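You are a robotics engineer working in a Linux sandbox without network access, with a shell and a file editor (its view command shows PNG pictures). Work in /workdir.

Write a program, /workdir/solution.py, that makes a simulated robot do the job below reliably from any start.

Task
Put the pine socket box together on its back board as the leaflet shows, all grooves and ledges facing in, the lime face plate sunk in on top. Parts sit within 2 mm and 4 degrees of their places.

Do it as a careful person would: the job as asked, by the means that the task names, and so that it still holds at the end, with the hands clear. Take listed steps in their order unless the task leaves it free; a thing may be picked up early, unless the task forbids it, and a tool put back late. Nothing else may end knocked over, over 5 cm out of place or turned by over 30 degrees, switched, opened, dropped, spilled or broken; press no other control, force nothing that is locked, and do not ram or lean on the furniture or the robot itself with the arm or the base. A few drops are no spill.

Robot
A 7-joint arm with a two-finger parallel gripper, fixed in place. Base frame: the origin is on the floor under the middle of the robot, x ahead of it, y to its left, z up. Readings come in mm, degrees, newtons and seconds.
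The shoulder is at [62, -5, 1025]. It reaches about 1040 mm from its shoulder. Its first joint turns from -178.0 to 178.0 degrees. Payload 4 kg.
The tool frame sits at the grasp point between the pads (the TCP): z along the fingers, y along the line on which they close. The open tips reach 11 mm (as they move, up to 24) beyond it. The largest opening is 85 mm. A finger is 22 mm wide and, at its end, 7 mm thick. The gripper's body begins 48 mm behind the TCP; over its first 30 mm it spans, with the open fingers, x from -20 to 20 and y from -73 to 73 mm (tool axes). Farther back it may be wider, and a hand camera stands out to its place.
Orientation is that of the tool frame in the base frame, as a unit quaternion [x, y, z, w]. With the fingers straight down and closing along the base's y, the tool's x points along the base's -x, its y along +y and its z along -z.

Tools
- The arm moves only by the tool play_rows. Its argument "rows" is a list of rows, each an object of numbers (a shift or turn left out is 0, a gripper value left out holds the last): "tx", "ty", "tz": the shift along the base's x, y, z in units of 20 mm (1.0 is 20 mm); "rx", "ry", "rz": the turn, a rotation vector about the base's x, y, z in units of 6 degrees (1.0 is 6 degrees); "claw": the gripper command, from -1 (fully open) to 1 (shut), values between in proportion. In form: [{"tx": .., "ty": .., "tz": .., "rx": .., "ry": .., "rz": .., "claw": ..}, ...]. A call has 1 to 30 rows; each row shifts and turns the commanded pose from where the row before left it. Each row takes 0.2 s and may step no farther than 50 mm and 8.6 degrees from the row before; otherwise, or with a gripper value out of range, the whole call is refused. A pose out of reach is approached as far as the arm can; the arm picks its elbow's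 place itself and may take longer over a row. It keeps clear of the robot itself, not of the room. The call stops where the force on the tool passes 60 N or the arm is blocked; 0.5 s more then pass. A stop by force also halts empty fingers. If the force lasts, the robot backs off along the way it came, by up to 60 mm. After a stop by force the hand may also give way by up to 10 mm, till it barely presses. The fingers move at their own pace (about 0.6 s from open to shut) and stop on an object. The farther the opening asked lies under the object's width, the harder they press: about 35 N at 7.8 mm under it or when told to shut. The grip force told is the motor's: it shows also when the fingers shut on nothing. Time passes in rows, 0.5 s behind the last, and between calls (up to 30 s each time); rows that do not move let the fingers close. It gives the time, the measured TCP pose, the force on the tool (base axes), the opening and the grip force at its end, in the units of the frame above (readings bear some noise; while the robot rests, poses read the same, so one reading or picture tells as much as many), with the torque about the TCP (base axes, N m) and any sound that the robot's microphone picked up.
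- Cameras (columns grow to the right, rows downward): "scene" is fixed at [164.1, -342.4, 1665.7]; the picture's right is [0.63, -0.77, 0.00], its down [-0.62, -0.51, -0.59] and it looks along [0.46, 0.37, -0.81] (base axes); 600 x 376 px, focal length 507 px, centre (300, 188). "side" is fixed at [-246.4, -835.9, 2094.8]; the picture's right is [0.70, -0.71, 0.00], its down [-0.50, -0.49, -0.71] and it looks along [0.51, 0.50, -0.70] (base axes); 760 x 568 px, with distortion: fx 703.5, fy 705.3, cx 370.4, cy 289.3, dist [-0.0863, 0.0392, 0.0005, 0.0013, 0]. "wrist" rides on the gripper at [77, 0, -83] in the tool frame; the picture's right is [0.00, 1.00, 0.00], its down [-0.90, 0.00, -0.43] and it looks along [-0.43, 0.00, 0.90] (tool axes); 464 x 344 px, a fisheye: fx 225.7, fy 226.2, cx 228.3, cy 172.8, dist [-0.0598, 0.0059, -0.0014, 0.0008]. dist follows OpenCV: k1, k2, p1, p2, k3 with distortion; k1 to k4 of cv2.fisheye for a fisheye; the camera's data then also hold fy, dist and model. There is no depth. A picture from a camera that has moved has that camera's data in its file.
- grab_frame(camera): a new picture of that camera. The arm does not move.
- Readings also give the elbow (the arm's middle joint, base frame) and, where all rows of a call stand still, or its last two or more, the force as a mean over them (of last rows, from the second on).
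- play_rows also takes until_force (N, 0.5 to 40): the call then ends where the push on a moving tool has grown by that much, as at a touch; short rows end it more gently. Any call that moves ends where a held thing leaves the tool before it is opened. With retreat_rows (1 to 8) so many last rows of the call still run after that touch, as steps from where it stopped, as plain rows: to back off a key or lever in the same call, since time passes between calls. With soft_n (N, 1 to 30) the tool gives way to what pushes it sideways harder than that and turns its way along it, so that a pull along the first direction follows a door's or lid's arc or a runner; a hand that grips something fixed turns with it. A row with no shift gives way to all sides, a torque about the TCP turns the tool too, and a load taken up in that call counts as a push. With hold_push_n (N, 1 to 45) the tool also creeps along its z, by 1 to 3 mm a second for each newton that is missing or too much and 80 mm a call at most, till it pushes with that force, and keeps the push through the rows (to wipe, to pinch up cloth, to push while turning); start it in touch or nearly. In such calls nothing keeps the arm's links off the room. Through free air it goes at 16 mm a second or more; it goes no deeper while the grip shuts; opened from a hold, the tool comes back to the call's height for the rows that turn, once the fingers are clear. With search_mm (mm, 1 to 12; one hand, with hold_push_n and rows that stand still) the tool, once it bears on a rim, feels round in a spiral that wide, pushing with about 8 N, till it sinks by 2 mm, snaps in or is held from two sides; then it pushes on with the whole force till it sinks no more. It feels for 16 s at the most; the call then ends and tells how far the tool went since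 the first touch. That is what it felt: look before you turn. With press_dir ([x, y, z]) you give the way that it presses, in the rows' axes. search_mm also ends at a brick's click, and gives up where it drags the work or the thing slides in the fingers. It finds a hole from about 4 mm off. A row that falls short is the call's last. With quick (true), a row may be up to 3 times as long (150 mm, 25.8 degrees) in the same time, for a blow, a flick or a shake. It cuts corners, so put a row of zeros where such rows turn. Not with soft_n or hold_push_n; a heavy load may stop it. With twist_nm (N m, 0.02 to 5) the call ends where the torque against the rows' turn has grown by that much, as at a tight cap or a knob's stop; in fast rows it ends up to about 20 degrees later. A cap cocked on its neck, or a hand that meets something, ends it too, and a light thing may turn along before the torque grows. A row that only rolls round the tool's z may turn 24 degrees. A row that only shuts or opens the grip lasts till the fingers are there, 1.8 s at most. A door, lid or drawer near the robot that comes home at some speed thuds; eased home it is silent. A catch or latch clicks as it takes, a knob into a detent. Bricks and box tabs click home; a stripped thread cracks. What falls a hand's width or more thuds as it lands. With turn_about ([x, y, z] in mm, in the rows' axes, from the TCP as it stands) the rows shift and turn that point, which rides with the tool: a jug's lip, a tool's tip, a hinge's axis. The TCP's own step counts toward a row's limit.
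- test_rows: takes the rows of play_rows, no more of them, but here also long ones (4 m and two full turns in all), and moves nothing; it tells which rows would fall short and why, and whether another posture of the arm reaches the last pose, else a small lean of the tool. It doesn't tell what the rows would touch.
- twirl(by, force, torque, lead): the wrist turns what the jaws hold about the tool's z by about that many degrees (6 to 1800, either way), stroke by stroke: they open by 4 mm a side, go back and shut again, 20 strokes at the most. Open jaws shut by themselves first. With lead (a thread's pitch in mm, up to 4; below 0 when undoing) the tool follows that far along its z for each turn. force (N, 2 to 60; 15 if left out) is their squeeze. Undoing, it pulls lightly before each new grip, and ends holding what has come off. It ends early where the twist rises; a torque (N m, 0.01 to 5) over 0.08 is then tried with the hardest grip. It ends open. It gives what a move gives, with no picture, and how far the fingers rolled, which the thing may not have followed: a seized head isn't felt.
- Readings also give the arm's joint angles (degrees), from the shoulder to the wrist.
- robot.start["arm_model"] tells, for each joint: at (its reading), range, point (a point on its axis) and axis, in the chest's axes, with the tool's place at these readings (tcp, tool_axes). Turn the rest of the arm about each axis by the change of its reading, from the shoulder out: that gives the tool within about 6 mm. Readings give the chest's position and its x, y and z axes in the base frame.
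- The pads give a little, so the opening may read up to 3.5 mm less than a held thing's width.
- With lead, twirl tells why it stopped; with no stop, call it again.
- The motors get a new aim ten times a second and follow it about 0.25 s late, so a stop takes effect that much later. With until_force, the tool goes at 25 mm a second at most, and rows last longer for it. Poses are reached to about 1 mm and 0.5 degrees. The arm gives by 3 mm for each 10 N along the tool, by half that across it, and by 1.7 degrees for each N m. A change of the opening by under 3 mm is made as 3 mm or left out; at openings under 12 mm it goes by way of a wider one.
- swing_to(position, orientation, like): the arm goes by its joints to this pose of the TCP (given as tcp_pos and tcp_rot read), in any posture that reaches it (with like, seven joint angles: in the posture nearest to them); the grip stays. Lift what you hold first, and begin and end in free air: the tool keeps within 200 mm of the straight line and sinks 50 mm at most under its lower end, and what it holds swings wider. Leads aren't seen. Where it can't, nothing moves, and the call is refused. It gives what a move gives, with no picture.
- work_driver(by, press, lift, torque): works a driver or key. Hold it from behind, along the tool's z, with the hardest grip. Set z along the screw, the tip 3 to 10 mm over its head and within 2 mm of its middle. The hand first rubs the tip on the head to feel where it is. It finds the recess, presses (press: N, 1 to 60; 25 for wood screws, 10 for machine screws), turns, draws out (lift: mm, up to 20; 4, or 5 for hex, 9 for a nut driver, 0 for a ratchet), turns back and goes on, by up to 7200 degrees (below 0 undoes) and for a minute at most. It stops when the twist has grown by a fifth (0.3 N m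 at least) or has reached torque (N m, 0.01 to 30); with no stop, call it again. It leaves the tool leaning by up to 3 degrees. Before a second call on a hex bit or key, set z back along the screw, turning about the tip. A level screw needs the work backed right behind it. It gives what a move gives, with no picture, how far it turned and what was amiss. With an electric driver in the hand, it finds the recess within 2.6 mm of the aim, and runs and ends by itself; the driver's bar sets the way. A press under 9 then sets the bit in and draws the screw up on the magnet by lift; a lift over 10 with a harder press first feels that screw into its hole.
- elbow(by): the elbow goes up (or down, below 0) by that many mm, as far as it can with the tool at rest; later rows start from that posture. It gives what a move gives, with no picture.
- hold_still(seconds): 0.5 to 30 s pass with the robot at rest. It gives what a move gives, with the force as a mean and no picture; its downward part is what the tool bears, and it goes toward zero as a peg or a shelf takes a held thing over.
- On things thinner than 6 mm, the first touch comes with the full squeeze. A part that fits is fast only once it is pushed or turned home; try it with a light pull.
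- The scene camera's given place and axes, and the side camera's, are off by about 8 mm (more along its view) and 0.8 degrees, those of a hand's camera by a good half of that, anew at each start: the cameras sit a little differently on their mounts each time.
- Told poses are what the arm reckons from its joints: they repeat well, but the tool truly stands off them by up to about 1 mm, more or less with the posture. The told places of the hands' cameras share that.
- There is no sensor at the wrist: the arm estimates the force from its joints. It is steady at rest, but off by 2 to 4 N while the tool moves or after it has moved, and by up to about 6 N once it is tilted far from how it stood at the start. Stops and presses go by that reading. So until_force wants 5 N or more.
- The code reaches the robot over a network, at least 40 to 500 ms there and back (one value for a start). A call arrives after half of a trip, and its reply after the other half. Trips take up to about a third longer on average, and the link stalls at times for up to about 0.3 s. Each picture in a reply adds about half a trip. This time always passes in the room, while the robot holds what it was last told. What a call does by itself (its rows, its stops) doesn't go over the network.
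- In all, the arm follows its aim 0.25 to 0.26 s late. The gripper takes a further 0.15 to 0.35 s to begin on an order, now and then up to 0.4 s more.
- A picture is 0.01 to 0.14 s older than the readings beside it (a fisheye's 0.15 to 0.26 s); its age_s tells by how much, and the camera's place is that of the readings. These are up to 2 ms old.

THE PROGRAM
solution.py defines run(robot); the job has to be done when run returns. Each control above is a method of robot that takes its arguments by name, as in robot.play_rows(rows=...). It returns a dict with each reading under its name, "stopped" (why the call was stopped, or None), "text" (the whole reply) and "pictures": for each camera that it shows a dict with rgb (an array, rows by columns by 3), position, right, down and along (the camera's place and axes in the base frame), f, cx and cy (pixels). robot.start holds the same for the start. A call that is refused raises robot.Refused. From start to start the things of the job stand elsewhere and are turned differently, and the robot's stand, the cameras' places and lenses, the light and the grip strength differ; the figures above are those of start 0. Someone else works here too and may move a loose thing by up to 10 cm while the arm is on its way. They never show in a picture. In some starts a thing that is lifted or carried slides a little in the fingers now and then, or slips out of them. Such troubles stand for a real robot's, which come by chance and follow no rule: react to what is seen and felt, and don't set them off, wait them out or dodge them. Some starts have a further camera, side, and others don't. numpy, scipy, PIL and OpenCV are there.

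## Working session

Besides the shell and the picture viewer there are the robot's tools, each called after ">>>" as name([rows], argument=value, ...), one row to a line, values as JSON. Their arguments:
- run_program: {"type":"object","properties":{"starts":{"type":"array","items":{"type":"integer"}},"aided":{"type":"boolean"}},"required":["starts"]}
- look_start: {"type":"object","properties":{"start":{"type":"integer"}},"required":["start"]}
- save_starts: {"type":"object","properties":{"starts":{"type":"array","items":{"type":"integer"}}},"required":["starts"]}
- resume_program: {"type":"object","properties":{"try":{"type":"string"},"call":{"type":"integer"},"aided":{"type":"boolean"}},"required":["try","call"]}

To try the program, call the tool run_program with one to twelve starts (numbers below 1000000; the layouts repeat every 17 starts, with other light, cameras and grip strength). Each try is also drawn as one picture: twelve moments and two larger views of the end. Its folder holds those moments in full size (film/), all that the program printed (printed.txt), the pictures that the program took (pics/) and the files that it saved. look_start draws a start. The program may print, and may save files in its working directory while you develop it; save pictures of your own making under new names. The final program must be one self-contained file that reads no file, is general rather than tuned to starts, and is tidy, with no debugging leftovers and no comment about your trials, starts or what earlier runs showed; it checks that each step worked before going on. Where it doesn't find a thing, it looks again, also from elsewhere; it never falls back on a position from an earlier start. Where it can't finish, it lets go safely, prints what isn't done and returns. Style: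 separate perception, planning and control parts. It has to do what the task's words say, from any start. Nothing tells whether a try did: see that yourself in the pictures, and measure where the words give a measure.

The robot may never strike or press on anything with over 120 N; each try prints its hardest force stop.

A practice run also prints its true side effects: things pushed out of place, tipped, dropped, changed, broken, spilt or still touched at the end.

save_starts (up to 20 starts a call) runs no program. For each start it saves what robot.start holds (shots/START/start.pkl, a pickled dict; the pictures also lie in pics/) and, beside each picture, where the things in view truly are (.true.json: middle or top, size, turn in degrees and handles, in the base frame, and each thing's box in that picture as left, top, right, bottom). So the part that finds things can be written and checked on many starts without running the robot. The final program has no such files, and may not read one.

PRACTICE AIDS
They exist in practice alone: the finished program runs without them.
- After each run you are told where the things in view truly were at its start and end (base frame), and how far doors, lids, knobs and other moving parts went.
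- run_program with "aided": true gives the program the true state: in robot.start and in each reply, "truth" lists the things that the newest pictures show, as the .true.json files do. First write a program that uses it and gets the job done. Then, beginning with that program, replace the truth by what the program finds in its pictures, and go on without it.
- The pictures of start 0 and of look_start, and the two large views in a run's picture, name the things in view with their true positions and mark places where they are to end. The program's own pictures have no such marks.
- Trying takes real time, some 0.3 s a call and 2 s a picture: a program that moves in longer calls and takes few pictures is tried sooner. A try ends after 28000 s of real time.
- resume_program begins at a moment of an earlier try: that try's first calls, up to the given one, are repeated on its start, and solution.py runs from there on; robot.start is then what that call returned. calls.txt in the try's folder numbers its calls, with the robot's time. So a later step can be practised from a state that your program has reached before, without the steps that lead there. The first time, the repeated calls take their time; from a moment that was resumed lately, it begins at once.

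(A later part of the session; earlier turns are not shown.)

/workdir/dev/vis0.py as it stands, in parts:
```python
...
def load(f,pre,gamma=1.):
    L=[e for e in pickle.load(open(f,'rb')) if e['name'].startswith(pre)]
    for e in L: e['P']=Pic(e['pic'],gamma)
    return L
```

```bash
cd /workdir; cat dev/e4.py dev/geo2.py dump.py; python dump.py | head -80
```

```text
FLAT = (5, 5, 3, .1, .1, 5)
def aim_at(point, yaw, height, back=None):
    back = 77 - .3 * (height + 83) if back is None else back
    return tool_down(point[0], point[1], point[2] + height, yaw) @ pose(-back)
def run(robot):
    a = Arm(robot)
    a.move(tool_down(450, 200, 1000, 180))
    board = pose(670, -25, 755, 90)
    vs = []
    for yaw, h in ((90, 90), (135, 130), (180, 70), (270, 90)):
        a.move(aim_at(board[:3, 3], yaw, h), rest=3); vs.append(a.view('cal'))
    f = calibrate(a.hand_eye, board, vs); board = f.pose
    print(P4(board), f.support, f.spread, untwist(a.hand_eye.correction))
    dz = board[2, 3] - 755
    blk = pose(506 - 1, -35 - 1.5, 746 + dz, -95)
    for k, (hx, hy) in enumerate(HOLES):
        D = blk @ pose(-60 + 40 * k, 0, 13)
        a.move(tool_down(*D[:2, 3], 850, 180), gap=30)
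        a.move(aim_at(D[:3, 3], 180, 60, 10), rest=3); v = a.view('dowel')
        f = fit_pose(DOWEL, D, [v], (3, 3, .05, .5, .5, .01), span=(3, 3, 0, 0, 0, 0), others=[(BLOCK, blk)]); D = f.pose
        print('dowel', P4(D), f.support, f.count)
        G = tool_down(*D[:2, 3], D[2, 3] + 15 - 15 + 24.3, 180)
        a.move(shifted(G, z=20)); a.move(G, step=8, rest=3); rep(a, 'pre'); v = a.view('pre')
        f = fit_pose(DOWEL, D, [v], (3, 3, .05, .5, .5, .01), others=[(BLOCK, blk)]); print('dowel', P4(f.pose), f.support, f.count)
        a.grip(0); rep(a, 'grip'); v = a.view('grip')
        H = inv(v.tool) @ D
        a.move(shifted(G, z=14), step=3); rep(a, 'lift')
        a.move(shifted(G, z=50), rest=2); v = a.view('held')
        f = fit_pose(DOWEL, v.tool @ H, [v], (2, 2, .1, 2, 2, .01)); print('held', P4(H), P4(inv(v.tool) @ f.pose), f.support, f.count, f.spread)
        H[1, 3] = 0
        tgt = apply(board, [hx, hy, 15]) + [[0, 0, 0], [0, .8, 0], [0, 1.5, 0], [2.5, 0, 0]][k]
        T = tool_down(0, 0, 0, 180); T[:3, 3] = tgt - T[:3, :3] @ H[:3, 3]
        a.move(shifted(T, z=45)); a.move(shifted(T, z=3), step=15, rest=4); rep(a, 'hover'); v = a.view('hover')
        f = fit_pose(BOARD, board, [v], FLAT); print('board', P4(f.pose), f.support, f.count)
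        a.move(shifted(T, z=-14), step=1, until_force=6); rep(a, 'down'); print('  depth', T[2, 3] - a.tool[2, 3])
        if T[2, 3] - a.tool[2, 3] < 2:
            a.play([a.aim] * 2, hold_push_n=12, search_mm=4); rep(a, 'search'); print('  depth', T[2, 3] - a.tool[2, 3])
            a.aim = a.tool
        for j in range(4):
            a.move(shifted(a.aim, z=-3), step=1); rep(a, 'push'); print('  depth', T[2, 3] - a.tool[2, 3])
        a.view('in')
        a.move(at_height(a.aim, a.tool[2, 3] + .5), step=3); rep(a, 'relax')
        a.grip(25); rep(a, 'open'); a.move(shifted(a.aim, z=60), rest=2); a.view('after')
from vis0 import *
f='../runs/004_start0/log.pkl'
exec(open('geo.py').read().split("def two")[0])
def board(x):
    a,b=110,40; c=np.array([[a,b,0],[-a,b,0],[-a,-b,0],[a,-b,0]]); E=[np.stack([c,np.roll(c,1,0)],1)]
    for sx in(1,-1):
        for sy in(1,-1): E.append(ring(sx*60,sy*33,0,2.8))
    return twist(x[:6]), pose(x[6:9],rz(x[9])), np.concatenate(E), np.array([[-1,1,-1,1,-5,-4.]])
L=load(f,'')[:-1]
for e in L: e['P'].told[:3,3]-=[-1.09,-2.04,0]
x=fit([e for e in L if e['name'].startswith(('board','dow','side_0_256','side_-80'))],board,[0,0,0,0,0,0,670,-25,755,-90]); print(x)
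mount=np.mean([inv(pose(e['p'],e['R']))@e['P'].told for e in L],0); mount[:3,:3]=Rot.from_matrix(mount[:3,:3]).as_matrix(); mount=mount@twist(x[:6]); print(mount)
pickle.dump(mount,open('mount0.pkl','wb'))
ims=[]
for nm,gap in(('end_52_0_140',85.2),('claw0',42),('claw0.7',13.2)):
    e=[e for e in L if e['name']==nm][0]; pic=e['P']; S=8
    im=cv2.resize(np.clip(pic.rgb[:,:,::-1]*1.8,0,255).astype(np.uint8),None,fx=S,fy=S,interpolation=cv2.INTER_CUBIC)
    tip=24.3-13*(gap/85)**2.6
    for sg in(1,-1):
        E,_=solid_edges([[-11,11,min(sg*gap/2,sg*(gap/2+7.5)),max(sg*gap/2,sg*(gap/2+7.5)),tip-37.5,tip]])
        for u in pic.proj(app(inv(mount),samples(E,1)[0])): cv2.circle(im,tuple(((u+.5)*S-.5).round().astype(int)),1,(0,255,255),-1)
    ims.append(im[185*S:295*S,105*S:355*S])
cv2.imwrite('../tmp/b.png',np.vstack(ims[:2]))
import json,pickle,glob,sys
for s in range(17):
    d=pickle.load(open(f'shots/{s}/start.pkl','rb'))
    print('== start',s,d['tcp_pos'],d['tcp_rot'],list(d['pictures']), 'chest',d['chest position'], 'scene',d['pictures']['scene']['position'])
    seen={}
    for f in glob.glob(f'shots/{s}/pics/*.true.json'):
        for t in json.load(open(f))['things']:
            seen[(t['name'],tuple(t['centre']))]=t
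    for k in sorted(seen):
        t=seen[k]
        if t['name'].startswith('clip'): continue
        print('   ',t['name'],t['centre'],t['size'],t['yaw'],{a:b for a,b in t.items() if a not in('name','centre','size','yaw','box','tilt','foot_top_z')} or '')
== start 0 [414.0, 267.9, 995.6] [0.0, 1.0, 0.0, 0.0] ['scene', 'wrist', 'side'] chest [0.1, 0.0, 1024.7] scene [ 164.1 -342.4 1665.7]
    dowel [501.0, -94.0, 759.0] [6.0, 6.0, 30.0] -95.0 
    dowel [504.0, -54.0, 759.0] [6.0, 6.0, 30.0] -95.0 
    dowel [507.0, -15.0, 759.0] [6.0, 6.0, 30.0] -95.0 
    dowel block [506.0, -35.0, 746.0] [160.0, 36.0, 12.0] -95.0 
    end piece [495.0, 217.0, 760.0] [12.0, 61.0, 40.0] 52.0 
    end piece [647.0, 363.0, 760.0] [12.0, 61.0, 40.0] -159.0 
    lime face plate [580.0, 345.0, 754.0] [179.0, 59.0, 4.0] -90.0 
    long side [597.0, -189.0, 760.0] [220.0, 14.0, 40.0] 166.0 
    long side [692.0, -267.0, 760.0] [220.0, 14.0, 40.0] 7.0 
    plate rest [580.0, 345.0, 746.0] [70.0, 68.0, 12.0] -90.0 
    socket box leaflet [781.0, 335.0, 873.0] [420.0, 193.0, 265.0] -90.0 
== start 1 [447.8, -307.7, 1061.0] [0.0, 1.0, 0.0, 0.0] ['scene', 'wrist', 'side'] chest [0.1, 0.2, 1024.7] scene [ 199.6  650.7 1612.3]
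    back board [570.0, -25.0, 749.0] [220.0, 80.0, 12.0] -90.0 
    dowel [448.0, -43.0, 759.0] [6.0, 6.0, 30.0] -92.0 
    dowel [450.0, -3.0, 759.0] [6.0, 6.0, 30.0] -92.0 
    dowel [451.0, 37.0, 759.0] [6.0, 6.0, 30.0] -92.0 
    dowel [453.0, 77.0, 759.0] [6.0, 6.0, 30.0] -92.0 
    end piece [388.0, -84.0, 760.0] [12.0, 61.0, 40.0] 163.0 
    end piece [393.0, 166.0, 760.0] [12.0, 61.0, 40.0] 29.0 
    lime face plate [434.0, 366.0, 754.0] [179.0, 59.0, 4.0] -90.0 
    long side [567.0, -342.0, 760.0] [220.0, 14.0, 40.0] 146.0 
    long side [593.0, -225.0, 760.0] [220.0, 14.0, 40.0] 12.0 
== start 2 [444.0, -113.8, 1087.1] [-0.001, 1.0, 0.0, 0.0] ['scene', 'wrist', 'side'] chest [-0.0, 0.1, 1024.8] scene [  34.   734.1 1412.6]
    dowel [542.0, 108.0, 759.0] [6.0, 6.0, 30.0] -74.0 
    dowel block [558.0, 50.0, 746.0] [160.0, 36.0, 12.0] -74.0 
    end piece [568.0, 185.0, 760.0] [12.0, 61.0, 40.0] -106.0 
    end piece [699.0, 374.0, 760.0] [12.0, 61.0, 40.0] 4.0 
    lime face plate [572.0, 335.0, 754.0] [179.0, 59.0, 4.0] -88.0 
    long side [692.0, -288.0, 760.0] [220.0, 14.0, 40.0] 172.0 
    long side [714.0, -152.0, 760.0] [220.0, 14.0, 40.0] -166.0 
== start 3 [515.5, -110.2, 1000.1] [0.001, 1.0, 0.0, 0.0] ['scene', 'wrist', 'side'] chest [-0.2, -0.1, 1024.7] scene [   6.2  817.6 1468.1]
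    back board [620.0, 125.0, 749.0] [220.0, 80.0, 12.0] -90.0 
    dowel [497.0, 75.0, 759.0] [6.0, 6.0, 30.0] -100.0 
    dowel [504.0, 114.0, 759.0] [6.0, 6.0, 30.0] -100.0 
    dowel [511.0, 153.0, 759.0] [6.0, 6.0, 30.0] -100.0 
    dowel [518.0, 193.0, 759.0] [6.0, 6.0, 30.0] -100.0 
    dowel block [508.0, 134.0, 746.0] [160.0, 36.0, 12.0] -100.0 
    end piece [448.0, 215.0, 760.0] [12.0, 61.0, 40.0] 170.0 
    end piece [460.0, -30.0, 760.0] [12.0, 61.0, 40.0] 118.0 
    lime face plate [515.0, 503.0, 754.0] [179.0, 59.0, 4.0] -62.0 
    long side [618.0, -107.0, 760.0] [220.0, 14.0, 40.0] -3.0 
    long side [706.0, -168.0, 760.0] [220.0, 14.0, 40.0] 177.0 
== start 4 [424.6, 288.7, 1081.8] [0.0, 1.0, 0.0, 0.0] ['scene', 'wrist', 'side'] chest [-0.1, 0.2, 1024.9] scene [ 6.000e-01 -4.423e+02  1.375e+03]
    dowel [564.0, 74.0, 759.0] [6.0, 6.0, 30.0] -90.0 
    dowel [564.0, 114.0, 759.0] [6.0, 6.0, 30.0] -90.0 
    dowel [565.0, -6.0, 759.0] [6.0, 6.0, 30.0] -90.0 
    dowel [565.0, 34.0, 759.0] [6.0, 6.0, 30.0] -90.0 
    dowel block [564.0, 54.0, 746.0] [160.0, 36.0, 12.0] -90.0 
    end piece [489.0, 304.0, 760.0] [12.0, 61.0, 40.0] -1.0 
    end piece [494.0, -58.0, 760.0] [12.0, 61.0, 40.0] -7.0 
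    lime face plate [579.0, 376.0, 754.0] [179.0, 59.0, 4.0] -84.0 
    long side [654.0, -169.0, 760.0] [220.0, 14.0, 40.0] -15.0 
    long side [719.0, -243.0, 760.0] [220.0, 14.0, 40.0] 2.0 
    plate rest [579.0, 376.0, 746.0] [70.0, 68.0, 12.0] -84.0 
    socket box leaflet [780.0, 374.0, 873.0] [420.0, 193.0, 265.0] -93.0 
== start 5 [304.7, -326.6, 989.2] [0.0, 1.0, 0.0, 0.0] ['scene', 'wrist', 'side'] chest [-0.0, 0.1, 1024.7] scene [-136.2  803.1 1698.3]
    blue fuse [430.0, -655.0, 753.0] [18.0, 36.0, 27.0] -82.0 
    end piece [528.0, 348.0, 760.0] [12.0, 61.0, 40.0] 174.0 
    end piece [606.0, 87.0, 760.0] [12.0, 61.0, 40.0] 85.0 
    lime face plate [615.0, 267.0, 754.0] [179.0, 59.0, 4.0] -100.0 
    long side [652.0, -333.0, 760.0] [220.0, 14.0, 40.0] -170.0 
    long side [726.0, -209.0, 760.0] [220.0, 14.0, 40.0] -153.0 
== start 6 [493.5, -95.2, 981.0] [0.0, 1.0, -0.001, -0.001] ['scene', 'wrist', 'side'] chest [-0.0, 0.0, 1024.9] scene [  66.3 -670.8 1882.2]
    back board [720.0, -125.0, 749.0] [220.0, 80.0, 12.0] -90.0 
    dowel [553.0, -46.0, 759.0] [6.0, 6.0, 30.0] -71.0 
    dowel [566.0, -84.0, 759.0] [6.0, 6.0, 30.0] -71.0 
    dowel [580.0, -122.0, 759.0] [6.0, 6.0, 30.0] -71.0 
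    dowel [593.0, -160.0, 759.0] [6.0, 6.0, 30.0] -71.0 
    dowel block [573.0, -103.0, 746.0] [160.0, 36.0, 12.0] -71.0 
    end piece [568.0, 284.0, 760.0] [12.0, 61.0, 40.0] -8.0 
    end piece [620.0, 38.0, 760.0] [12.0, 61.0, 40.0] 140.0 
    lime face plate [672.0, 232.0, 754.0] [179.0, 59.0, 4.0] -82.0 
    long side [626.0, -383.0, 760.0] [220.0, 14.0, 40.0] -165.0 
    long side [681.0, -303.0, 760.0] [220.0, 14.0, 40.0] -11.0 
    plate rest [672.0, 232.0, 746.0] [70.0, 68.0, 12.0] -82.0 
== start 7 [310.2, -338.9, 1001.7] [0.001, 1.0, 0.0, 0.0] ['scene', 'wrist', 'side'] chest [0.0, 0.0, 1024.8] scene [ 208.4  513.4 1618. ]
    blue fuse [380.0, -705.0, 753.0] [18.0, 36.0, 27.0] -82.0 
    dowel block [531.0, -77.0, 746.0] [160.0, 36.0, 12.0] -60.0 
    end piece [587.0, 64.0, 760.0] [12.0, 61.0, 40.0] 147.0 
```

View /workdir/start0/pics/000_scene.png

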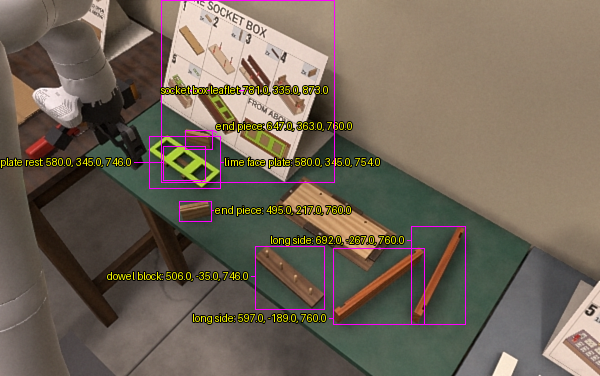

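```bash
cd /workdir; python dump.py | tail -n +79; cat dev/vis0.py dev/geo.py dev/mont.py dev/crop.py; python - <<'E'
import pickle
d=pickle.load(open('shots/0/start.pkl','rb'))
for k,v in d.items():
    if k not in('pictures',): print(k,':',v)
E
```

```text
    dowel block [531.0, -77.0, 746.0] [160.0, 36.0, 12.0] -60.0 
    end piece [587.0, 64.0, 760.0] [12.0, 61.0, 40.0] 147.0 
    end piece [617.0, 192.0, 760.0] [12.0, 61.0, 40.0] -171.0 
    lime face plate [523.0, 260.0, 754.0] [179.0, 59.0, 4.0] -78.0 
    long side [580.0, -377.0, 760.0] [220.0, 14.0, 40.0] -3.0 
    long side [679.0, -279.0, 760.0] [220.0, 14.0, 40.0] -14.0 
== start 8 [385.3, 221.5, 991.3] [0.0, 1.0, 0.0, 0.001] ['scene', 'wrist', 'side'] chest [0.1, 0.0, 1024.9] scene [-243.4 -793.4 1619.4]
    dowel [498.0, -33.0, 759.0] [6.0, 6.0, 30.0] -86.0 
    dowel [501.0, -73.0, 759.0] [6.0, 6.0, 30.0] -86.0 
    dowel [503.0, -113.0, 759.0] [6.0, 6.0, 30.0] -86.0 
    dowel [506.0, -153.0, 759.0] [6.0, 6.0, 30.0] -86.0 
    dowel block [502.0, -93.0, 746.0] [160.0, 36.0, 12.0] -86.0 
    end piece [424.0, 16.0, 760.0] [12.0, 61.0, 40.0] 29.0 
    end piece [539.0, 64.0, 760.0] [12.0, 61.0, 40.0] -75.0 
    lime face plate [521.0, 288.0, 754.0] [179.0, 59.0, 4.0] -97.0 
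    long side [623.0, -395.0, 760.0] [220.0, 14.0, 40.0] -13.0 
    long side [646.0, -298.0, 760.0] [220.0, 14.0, 40.0] 6.0 
    plate rest [521.0, 288.0, 746.0] [70.0, 68.0, 12.0] -97.0 
    red tape gun [458.0, 552.0, 769.0] [307.0, 125.0, 58.0] 5.0 {'handles': [[367.0, 527.0, 769.0]]}
    socket box leaflet [707.0, 233.0, 873.0] [420.0, 193.0, 265.0] -90.0 
== start 9 [469.1, 123.7, 1080.8] [0.0, 1.0, 0.0, 0.0] ['scene', 'wrist', 'side'] chest [-0.1, -0.0, 1024.8] scene [ 133.8 -504.5 1564.9]
    dowel [580.0, 83.0, 759.0] [6.0, 6.0, 30.0] -76.0 
    dowel [590.0, 45.0, 759.0] [6.0, 6.0, 30.0] -76.0 
    dowel [600.0, 6.0, 759.0] [6.0, 6.0, 30.0] -76.0 
    dowel [610.0, -33.0, 759.0] [6.0, 6.0, 30.0] -76.0 
    dowel block [595.0, 25.0, 746.0] [160.0, 36.0, 12.0] -76.0 
    end piece [598.0, 155.0, 760.0] [12.0, 61.0, 40.0] 86.0 
    end piece [670.0, 95.0, 760.0] [12.0, 61.0, 40.0] 32.0 
    lime face plate [620.0, 301.0, 754.0] [179.0, 59.0, 4.0] -111.0 
    long side [683.0, -352.0, 760.0] [220.0, 14.0, 40.0] -26.0 
    long side [703.0, -258.0, 760.0] [220.0, 14.0, 40.0] 177.0 
    plate rest [620.0, 301.0, 746.0] [70.0, 68.0, 12.0] -111.0 
== start 10 [321.6, 328.4, 1063.2] [0.0, 1.0, 0.0, 0.0] ['scene', 'wrist', 'side'] chest [-0.1, -0.1, 1024.9] scene [ 367.4  917.2 1344.4]
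    dowel [592.0, 81.0, 759.0] [6.0, 6.0, 30.0] -114.0 
    end piece [584.0, 257.0, 760.0] [12.0, 61.0, 40.0] -109.0 
    end piece [668.0, 268.0, 760.0] [12.0, 61.0, 40.0] -106.0 
    lime face plate [595.0, 393.0, 754.0] [179.0, 59.0, 4.0] -93.0 
    long side [634.0, -153.0, 760.0] [220.0, 14.0, 40.0] -50.0 
    long side [868.0, 56.0, 760.0] [220.0, 14.0, 40.0] -87.0 
    plate rest [595.0, 393.0, 746.0] [70.0, 68.0, 12.0] -93.0 
== start 11 [506.5, -197.5, 1012.2] [-0.001, 1.0, 0.0, 0.0] ['scene', 'wrist', 'side'] chest [-0.1, 0.0, 1024.8] scene [  74.1  720.3 1417.2]
    back board [570.0, -75.0, 749.0] [220.0, 80.0, 12.0] -90.0 
    dowel [431.0, 13.0, 759.0] [6.0, 6.0, 30.0] -76.0 
    dowel [440.0, -25.0, 759.0] [6.0, 6.0, 30.0] -76.0 
    dowel [450.0, -64.0, 759.0] [6.0, 6.0, 30.0] -76.0 
    dowel [460.0, -103.0, 759.0] [6.0, 6.0, 30.0] -76.0 
    dowel block [445.0, -45.0, 746.0] [160.0, 36.0, 12.0] -76.0 
    end piece [380.0, 68.0, 760.0] [12.0, 61.0, 40.0] -169.0 
    end piece [422.0, 155.0, 760.0] [12.0, 61.0, 40.0] 15.0 
    lime face plate [421.0, 328.0, 754.0] [179.0, 59.0, 4.0] -102.0 
    long side [482.0, -356.0, 760.0] [220.0, 14.0, 40.0] 168.0 
    long side [534.0, -261.0, 760.0] [220.0, 14.0, 40.0] 156.0 
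== start 12 [360.1, -232.5, 1003.8] [0.0, 1.0, 0.0, 0.0] ['scene', 'wrist', 'side'] chest [0.1, -0.2, 1024.9] scene [ 118.7  465.  1642.8]
    back board [670.0, -125.0, 749.0] [220.0, 80.0, 12.0] -90.0 
    dowel [492.0, -8.0, 759.0] [6.0, 6.0, 30.0] -73.0 
    dowel [504.0, -47.0, 759.0] [6.0, 6.0, 30.0] -73.0 
    dowel [516.0, -85.0, 759.0] [6.0, 6.0, 30.0] -73.0 
    dowel [528.0, -123.0, 759.0] [6.0, 6.0, 30.0] -73.0 
    dowel block [510.0, -66.0, 746.0] [160.0, 36.0, 12.0] -73.0 
    end piece [552.0, -199.0, 760.0] [12.0, 61.0, 40.0] 172.0 
    end piece [566.0, 98.0, 760.0] [12.0, 61.0, 40.0] 130.0 
    lime face plate [564.0, 277.0, 754.0] [179.0, 59.0, 4.0] -86.0 
    long side [621.0, -290.0, 760.0] [220.0, 14.0, 40.0] -176.0 
    long side [641.0, -386.0, 760.0] [220.0, 14.0, 40.0] -32.0 
== start 13 [413.5, 200.5, 1082.0] [0.0, 1.0, 0.0, 0.001] ['scene', 'wrist', 'side'] chest [0.1, -0.0, 1024.7] scene [ 400.7  779.8 1376.4]
    end piece [556.0, 80.0, 760.0] [12.0, 61.0, 40.0] -85.0 
    end piece [630.0, 44.0, 760.0] [12.0, 61.0, 40.0] 176.0 
    lime face plate [602.0, 262.0, 754.0] [179.0, 59.0, 4.0] -70.0 
    long side [629.0, -392.0, 760.0] [220.0, 14.0, 40.0] -28.0 
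    long side [774.0, -290.0, 760.0] [220.0, 14.0, 40.0] 174.0 
    plate rest [602.0, 262.0, 746.0] [70.0, 68.0, 12.0] -70.0 
== start 14 [444.5, 119.3, 1048.9] [0.0, 1.0, 0.0, 0.001] ['scene', 'wrist', 'side'] chest [-0.0, 0.1, 1024.8] scene [  12.7  731.2 1480.7]
    back board [620.0, 25.0, 749.0] [220.0, 80.0, 12.0] -90.0 
    dowel block [486.0, -10.0, 746.0] [160.0, 36.0, 12.0] -100.0 
    end piece [445.0, 351.0, 760.0] [12.0, 61.0, 40.0] -139.0 
    end piece [450.0, 130.0, 760.0] [12.0, 61.0, 40.0] -24.0 
    lime face plate [547.0, 332.0, 754.0] [179.0, 59.0, 4.0] -73.0 
    long side [532.0, -187.0, 760.0] [220.0, 14.0, 40.0] -18.0 
    long side [574.0, -298.0, 760.0] [220.0, 14.0, 40.0] -27.0 
    plate rest [547.0, 332.0, 746.0] [70.0, 68.0, 12.0] -73.0 
    socket box leaflet [731.0, 385.0, 873.0] [420.0, 193.0, 265.0] -90.0 
== start 15 [249.4, -386.3, 981.9] [0.0, 1.0, 0.001, 0.0] ['scene', 'wrist', 'side'] chest [0.1, 0.1, 1024.9] scene [ 101.6  432.6 1575.9]
    blue fuse [330.0, -755.0, 753.0] [18.0, 36.0, 27.0] -82.0 
    dowel [492.0, -164.0, 759.0] [6.0, 6.0, 30.0] -74.0 
    dowel [514.0, -241.0, 759.0] [6.0, 6.0, 30.0] -74.0 
    dowel block [497.0, -183.0, 746.0] [160.0, 36.0, 12.0] -74.0 
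    end piece [463.0, 170.0, 760.0] [12.0, 61.0, 40.0] -59.0 
    end piece [502.0, 79.0, 760.0] [12.0, 61.0, 40.0] -8.0 
    lime face plate [545.0, 270.0, 754.0] [179.0, 59.0, 4.0] -92.0 
    long side [517.0, -409.0, 760.0] [220.0, 14.0, 40.0] -20.0 
    long side [669.0, -329.0, 760.0] [220.0, 14.0, 40.0] -5.0 
== start 16 [442.6, 120.5, 1016.5] [0.0, 1.0, 0.001, 0.002] ['scene', 'wrist', 'side'] chest [-0.0, 0.1, 1024.7] scene [ -55.6 -538.  1445.3]
    back board [670.0, -25.0, 749.0] [220.0, 80.0, 12.0] -90.0 
    dowel [492.0, -10.0, 759.0] [6.0, 6.0, 30.0] -79.0 
    dowel [500.0, -49.0, 759.0] [6.0, 6.0, 30.0] -79.0 
    dowel [507.0, -88.0, 759.0] [6.0, 6.0, 30.0] -79.0 
    dowel [515.0, -127.0, 759.0] [6.0, 6.0, 30.0] -79.0 
    dowel block [503.0, -68.0, 746.0] [160.0, 36.0, 12.0] -79.0 
    end piece [577.0, 100.0, 760.0] [12.0, 61.0, 40.0] -175.0 
    end piece [584.0, -25.0, 760.0] [12.0, 61.0, 40.0] -155.0 
    lime face plate [603.0, 273.0, 754.0] [179.0, 59.0, 4.0] -81.0 
    long side [608.0, -199.0, 760.0] [220.0, 14.0, 40.0] 177.0 
    long side [633.0, -318.0, 760.0] [220.0, 14.0, 40.0] 28.0 
    plate rest [603.0, 273.0, 746.0] [70.0, 68.0, 12.0] -81.0 
    socket box leaflet [781.0, 335.0, 873.0] [420.0, 193.0, 265.0] -90.0 
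import numpy as np, cv2, pickle
from scipy.spatial.transform import Rotation as Rot
from scipy import ndimage as ndi
from scipy.optimize import least_squares
np.set_printoptions(precision=3, suppress=True, linewidth=200)
def rz(a): return Rot.from_euler('z', a, degrees=True).as_matrix()
def pose(p=(0,0,0), R=np.eye(3)):
    T=np.eye(4); T[:3,:3]=R; T[:3,3]=p; return T
def twist(v): return pose(v[:3], Rot.from_rotvec(v[3:6], degrees=True).as_matrix())
def app(T,P): return P@T[:3,:3].T+T[:3,3]
inv=np.linalg.inv
class Pic:
    def __init__(s, d, gamma=1.0):
        s.rgb=d['rgb']; s.img=((s.rgb/255.)**gamma*255).astype(np.float32)
        R=np.column_stack([d['right'],d['down'],d['along']]); s.told=pose(d['position'],Rot.from_matrix(R).as_matrix())
        s.f=np.array([d['f'],d.get('fy',d['f'])]); s.c=np.array([d['cx'],d['cy']]); s.k=d['dist']
    def proj(s,P):
        r=np.hypot(P[...,0],P[...,1])+1e-9; th=np.arctan2(r,P[...,2]); t2=th*th; k=s.k
        d=th*(1+t2*(k[0]+t2*(k[1]+t2*(k[2]+t2*k[3]))))
        return P[...,:2]*(d/r)[...,None]*s.f+s.c
def solid_edges(add, cut=()):
    bs=np.array(list(add)+list(cut),float)
    g=[np.unique(bs[:,2*a:2*a+2]) for a in range(3)]
    m=[(x[1:]+x[:-1])/2 for x in g]; C=np.stack(np.meshgrid(*m,indexing='ij'),-1)
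    ins=lambda b: np.all((C>np.array(b[0::2]))&(C<np.array(b[1::2])),-1)
    occ=np.any([ins(b) for b in add],0)
    for b in cut: occ&=~ins(b)
    boxes=[[g[0][i],g[0][i+1],g[1][j],g[1][j+1],g[2][k],g[2][k+1]] for i,j,k in np.argwhere(occ)]
    o=np.pad(occ,1).astype(int); E=[]
    for a in range(3):
        b,c=[x for x in range(3) if x!=a]; q=o.transpose(a,b,c)[1:-1]
        n=q[:,1:,1:]+q[:,:-1,1:]+q[:,1:,:-1]+q[:,:-1,:-1]
        for i,j,k in np.argwhere(n%2==1):
            p=np.zeros((2,3)); p[:,a]=g[a][i:i+2]; p[:,b]=g[b][j]; p[:,c]=g[c][k]; E.append(p)
    return np.array(E),np.array(boxes)
def samples(E,step,counts=None):
    P=[];D=[];cn=[]
    for i,(a,b) in enumerate(E):
        L=np.linalg.norm(b-a); n=max(1,int((L-2)/step)) if counts is None else counts[i]; cn.append(n)
        for t in (np.arange(n)+.5)/n: P.append(a+(b-a)/L*(1+t*(L-2))); D.append((b-a)/L)
    return np.array(P),np.array(D),cn
def hidden(eye,P,boxes,eps=0.3):
    d=eye-P; L=np.linalg.norm(d,axis=1,keepdims=True); d=d/L; d[np.abs(d)<1e-9]=1e-9
    t0=(boxes[None,:,0::2]-P[:,None])/d[:,None]; t1=(boxes[None,:,1::2]-P[:,None])/d[:,None]
    lo=np.maximum(np.minimum(t0,t1).max(2),eps); hi=np.minimum(np.maximum(t0,t1).min(2),L)
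    return (hi>lo+1e-6).any(1)
def grip_boxes(gap):
    h=gap/2; tip=24-13*(gap/85)**2; B=[[-45,26,-90,90,-150,-42]]
    for sg in(1,-1):
        for x,y0,y1,z0,z1 in[(13,h-2,h+10,-50,tip+2),(17,h-2,h+26,-50,tip-14),(22,0 if gap<30 else 8,h+60,-60,tip-38)]:
            B.append([-x,x,min(sg*y0,sg*y1),max(sg*y0,sg*y1),z0,z1])
    return np.array(B,float)
def search(pic,uv,n,L):
    t=np.arange(-L-1,L+1.01,0.25); tang=n[:,::-1]*[1,-1]; prof=0
    for k in(-1,0,1):
        q=(uv[:,None]+t[None,:,None]*n[:,None]+k*tang[:,None]).astype(np.float32)
        prof=prof+cv2.remap(pic.img,q[...,0],q[...,1],cv2.INTER_CUBIC)/3
    g=np.linalg.norm(ndi.gaussian_filter1d(prof,2,axis=1,order=1,mode='nearest'),axis=2)*4
    pk=np.zeros_like(g,bool); pk[:,3:-3]=(g[:,3:-3]>g[:,2:-4])&(g[:,3:-3]>=g[:,4:-2])
    sc=np.where(pk,g*np.exp(-.5*(t/(L*.8))**2),0); i=sc.argmax(1); r=np.arange(len(uv)); ok=sc[r,i]>0; i=np.clip(i,1,len(t)-2)
    a,b,c=g[r,i-1],g[r,i],g[r,i+1]
    return t[i]+.25*np.clip(.5*(a-c)/np.minimum(a-2*b+c,-1e-6),-1,1), np.where(ok,b,0)
def fit(entries, build, x0, Ls=(8,5,3,2,2), prior=None, show=None, step=3):
    """build(x)-> delta, T, E, boxes"""
    x=np.array(x0,float); cn=samples(build(x)[2],step)[2]
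    for L in Ls:
        dl,T,E,boxes=build(x); P,D,_=samples(E,step,cn); obs=[]
        for e in entries:
            pic=e['P']; C=pic.told@dl; M=inv(C)@T
            uv=pic.proj(app(M,P)); tg=pic.proj(app(M,P+D*.1))-uv; ln=np.linalg.norm(tg,axis=1); tg/=ln[:,None]; n=tg[:,::-1]*[1,-1]
            Tt=inv(pose(e['p'],e['R']))
            ok=~hidden(inv(M)[:3,3],P,boxes)&~hidden((Tt@C)[:3,3],app(Tt@T,P),grip_boxes(e['gap']))&(uv>6).all(1)&(uv<[458,338]).all(1)&(np.linalg.norm(uv-pic.c,axis=1)<222)&(ln>.03)
            idx=np.flatnonzero(ok); d,g=search(pic,uv[idx],n[idx],L); k=g>6
            idx=idx[k]; obs.append((pic,idx,uv[idx]+d[k,None]*n[idx],n[idx],np.minimum(g[k]/20,1)))
        def res(x,raw=False):
            dl,T,E,_=build(x); P=samples(E,step,cn)[0]
            r=[((pic.proj(app(inv(pic.told@dl)@T,P[i]))-m)*n).sum(1)*(1 if raw else w) for pic,i,m,n,w in obs]
            if raw: return r
            return np.concatenate(r+([prior(x)] if prior else []))
        x=least_squares(res,x,loss='cauchy',f_scale=max(.25,L/5),max_nfev=8).x
    r=res(x,True); print('mad',np.array([np.median(np.abs(a)) for a in r]))
    if show:
        ims=[]; dl,T,E,_=build(x); P=samples(E,step,cn)[0]
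        for (pic,i,m,n,w),rr in zip(obs,r):
            im=cv2.resize(pic.rgb[:,:,::-1],None,fx=2,fy=2,interpolation=cv2.INTER_CUBIC)
            for u,a in zip(pic.proj(app(inv(pic.told@dl)@T,P[i])),rr): cv2.circle(im,tuple((u*2+.5).round().astype(int)),1,(255,0,0) if abs(a)<.5 else (0,0,255),-1)
            ims.append(im)
        ims=ims[:6]
        while len(ims)%2: ims.append(ims[0]*0)
        cv2.imwrite(show,np.vstack([np.hstack(ims[i:i+2]) for i in range(0,len(ims),2)]))
    return x
def load(f,pre,gamma=1.):
    L=[e for e in pickle.load(open(f,'rb')) if e['name'].startswith(pre)]
    for e in L: e['P']=Pic(e['pic'],gamma)
    return L
from vis0 import *
f='../runs/004_start0/log.pkl'
def ring(cx,cy,z,r,n=8):
    a=np.arange(n)*2*np.pi/n; c=np.c_[np.cos(a),np.sin(a),0*a]; t=np.c_[-np.sin(a),np.cos(a),0*a]
    p=np.array([cx,cy,z])+r*c
    return np.stack([p-1.5*t,p+1.5*t],1)
def two(L,fn,p,g,show):
    p=fit(L,lambda x:fn(np.r_[x,g]),p,Ls=(5,3,2))
    return fit(L,fn,np.r_[p,g],Ls=(3,2,1.5,1.5),show=show,prior=lambda x:(x[4:]-g)*np.where(np.arange(len(g))==2,3,.2))
for gamma in (1,):
    def board(x):
        a,b=x[12:14]; c=np.array([[a,b,0],[-a,b,0],[-a,-b,0],[a,-b,0]]); E=[np.stack([c,np.roll(c,1,0)],1)]
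        for sx in(1,-1):
            for sy in(1,-1): E.append(ring(sx*x[14],sy*x[15],0,x[16]))
        return twist(x[:6]), pose(x[6:9],rz(x[9]))@twist([0,0,0,x[10],x[11],0]), np.concatenate(E), np.array([[-1,1,-1,1,-5,-4.]])
    L=load(f,'board',gamma)
    x=fit(L,board,[0,0,0,0,0,0,670,-25,755,-90,0,0,110,40,60,33,3.2],prior=lambda x:np.r_[x[12]-110]*10,show='../tmp/a.png'); print(x)
    x=fit(L,board,x,Ls=(2,2)); print(x)
    dl=twist(x[:6])
    def side(x):
        l,w,h,g0,g1,gd,lw,lh=x[4:]
        E,B=solid_edges([[-l,l,-w,w,-h,0]],[[g0,g1,-w,-w+gd,-h,0],[-g1,-g0,-w,-w+gd,-h,0],[-g0,g0,-w,-w+lw,-lh,0]])
        return dl,pose(x[:3],rz(x[3])),E,B
    y=two(load(f,'side',gamma),side,[596,-190.5,779,166],[110,7,40,85.5,98.5,5,4,4],'../tmp/b.png'); print('side',y)
    def end(x):
        l,w,h,lw,lh=x[4:]
        E,B=solid_edges([[-w,w,-l,l,-h,0]],[[-w,-w+lw,-l,l,-lh,0]])
        return dl,pose(x[:3],rz(x[3])),E,B
    y=two(load(f,'end',gamma),end,[494,216,779,52],[30.5,6,40,4,4],'../tmp/c.png'); print('end',y)
    def plate(x):
        l,w,h,a,b,c,d=x[4:]
        E,B=solid_edges([[-l,l,-w,w,-h,0]],[[-a,a,-d,d,-h,0],[b,c,-d,d,-h,0],[-c,-b,-d,d,-h,0]])
        return dl,pose(x[:3],rz(x[3])),E,B
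    y=two(load(f,'plate',gamma),plate,[579,344,755,-90],[89.5,29.5,4,19,41,79,19],'../tmp/d.png'); print('plate',y)
    for e in L:
        z=fit([e],lambda v:board(np.r_[x[:6],v,x[10:]]),x[6:10],Ls=(2,2)); print(e['name'],z-x[6:10])
import sys,cv2,numpy as np
out=sys.argv[1]; cols=int(sys.argv[2]); sc=float(sys.argv[3])
ims=[]
for f in sys.argv[4:]:
    im=cv2.imread(f); im=cv2.resize(im,None,fx=sc,fy=sc,interpolation=cv2.INTER_CUBIC if sc>1 else cv2.INTER_AREA)
    cv2.putText(im,f.split('/')[-1][:-4],(5,20),0,0.6,(0,255,255),2); ims.append(im)
H=max(i.shape[0] for i in ims); W=max(i.shape[1] for i in ims)
ims=[cv2.copyMakeBorder(i,0,H-i.shape[0],0,W-i.shape[1],0) for i in ims]
while len(ims)%cols: ims.append(ims[0]*0)
cv2.imwrite(out,np.vstack([np.hstack(ims[i:i+cols]) for i in range(0,len(ims),cols)]))
import sys,cv2,numpy as np
# usage: out cols size file:cx:cy:half ...
out=sys.argv[1]; cols=int(sys.argv[2]); S=int(sys.argv[3]); ims=[]
for a in sys.argv[4:]:
    f,cx,cy,h=a.split(':'); cx,cy,h=int(cx),int(cy),int(h)
    im=cv2.copyMakeBorder(cv2.imread(f),200,200,200,200,0)[cy-h+200:cy+h+200,cx-h+200:cx+h+200]
    im=cv2.resize(im,(S,S),interpolation=cv2.INTER_CUBIC)
    cv2.putText(im,f.split('/')[-1][:-4],(5,20),0,0.6,(0,255,255),1); ims.append(im)
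while len(ims)%cols: ims.append(ims[0]*0)
cv2.imwrite(out,np.vstack([np.hstack(ims[i:i+cols]) for i in range(0,len(ims),cols)]))
stopped : None
text : time_s: 0.0
tcp_pos: [414.0, 267.9, 995.6]
tcp_rot: [0.0, 1.0, 0.0, 0.0]
wrist_force: [0.0, 0.0, 0.0]
torque: [0.0, 0.0, 0.0]
finger_gap: 85.2
grasp_force: 0.1
joint angles: [22.3, 22.6, -21.1, 89.4, 8.5, 69.6, 135.2]
elbow: [210.2, 55.1, 1414.1]
chest position: [0.1, 0.0, 1024.7]
chest axes: [[1.0, 0.0004, 0.0], [-0.0004, 1.0, 0.0], [0.0, 0.0, 1.0]]
time_s : 0.0
tcp_pos : [414.0, 267.9, 995.6]
tcp_rot : [0.0, 1.0, 0.0, 0.0]
wrist_force : [0.0, 0.0, 0.0]
torque : [0.0, 0.0, 0.0]
finger_gap : 85.2
grasp_force : 0.1
joint angles : [22.3, 22.6, -21.1, 89.4, 8.5, 69.6, 135.2]
elbow : [210.2, 55.1, 1414.1]
chest position : [0.1, 0.0, 1024.7]
chest axes : [[1.0, 0.0004, 0.0], [-0.0004, 1.0, 0.0], [0.0, 0.0, 1.0]]
arm_model : {'at': [22.28, 22.62, -21.07, 89.4, 8.48, 69.56, 135.19], 'range': [[-175.0, 175.0], [-126.0, 126.0], [-175.0, 175.0], [2.0, 145.0], [-175.0, 175.0], [-117.0, 117.0], [-175.0, 175.0]], 'point': [[60.0, 0.0, -128.4], [62.0, -5.0, 0.0], [139.3, 19.8, 194.2], [210.0, 55.2, 389.3], [344.2, 197.6, 317.4], [414.5, 267.7, 280.4], [414.4, 267.8, 112.9]], 'axis': [[0.0, 0.0, 1.0], [-0.3791, 0.9253, 0.0], [-0.3558, -0.1458, -0.9231], [-0.6609, 0.7376, 0.1383], [-0.6644, -0.6607, 0.3492], [-0.7051, 0.7091, 0.0001], [0.0001, 0.0, 1.0]], 'slides': [False, False, False, False, False, False, False], 'tcp': [414.3, 267.8, -29.1], 'tool_axes': [[-1.0, -0.0004, 0.0001], [-0.0004, 1.0, 0.0], [-0.0001, 0.0, -1.0]]}
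```

```bash
cd /workdir/dev; sed -i "s/^L=load(f,'')\[:-1\]/L=load(f,('board','dow','side','end','plate','claw'))/" geo2.py; python geo2.py; python - <<'E'
import pickle
print([(e['name'],e.get('gap')) for e in pickle.load(open('../runs/004_start0/log.pkl','rb'))])
E
```

```text
mad [0.134 0.183 0.166 0.247 0.278 0.236 0.164 0.13  0.164 0.201 0.28  0.229 0.158 0.216 0.146 0.109 0.34  0.109 0.242 0.308 0.107]
[ -2.042   2.599   0.088  -0.103  -0.487  -0.175 670.006 -24.56  754.412 -89.929]
[[ -0.001  -0.902  -0.432  74.49 ]
 [  1.      0.003  -0.009  -2.044]
 [  0.009  -0.432   0.902 -83.832]
 [  0.      0.      0.      1.   ]]
[('board_180_0_200', 85.2), ('board_180_0_150', 85.2), ('board_180_25_150', 85.2), ('board_135_0_180', 85.2), ('board_90_0_180', 85.2), ('board_90_20_180', 85.2), ('board_45_0_180', 85.2), ('board_30_0_220', 85.2), ('board_225_0_200', 85.2), ('board_270_0_200', 85.2), ('board_270_20_190', 85.2), ('board_315_0_180', 85.2), ('dow_180_0_150', 85.2), ('dow_180_-20_160', 85.2), ('dow_90_0_170', 85.2), ('dow_270_0_170', 85.2), ('side_0_256_0_170', 85.2), ('side_0_256_-25_170', 85.2), ('side_0_256_25_160', 85.2), ('side_80_256_25_130', 85.2), ('side_80_256_-10_145', 85.2), ('side_-80_256_25_130', 85.2), ('side_-80_256_-10_145', 85.2), ('side_80_166_10_140', 85.2), ('side_0_76_0_170', 85.2), ('end_52_0_140', 85.2), ('end_52_-20_150', 85.2), ('end_142_0_140', 85.2), ('end_142_-25_150', 85.2), ('end_232_0_140', 85.2), ('end_232_25_130', 85.2), ('end_322_0_140', 85.2), ('plate_340_0_170', 85.2), ('plate_340_-25_170', 85.2), ('plate_270_0_170', 85.2), ('plate_270_-25_190', 85.2), ('plate_340_25_170', 85.2), ('claw-0.5', 64.0), ('claw0', 42.0), ('claw0.3', 30.4), ('claw0.5', 21.2), ('claw0.7', 13.2), ('claw0.85', 6.4), ('claw1', 0.0), ('scene', 0.0)]
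```

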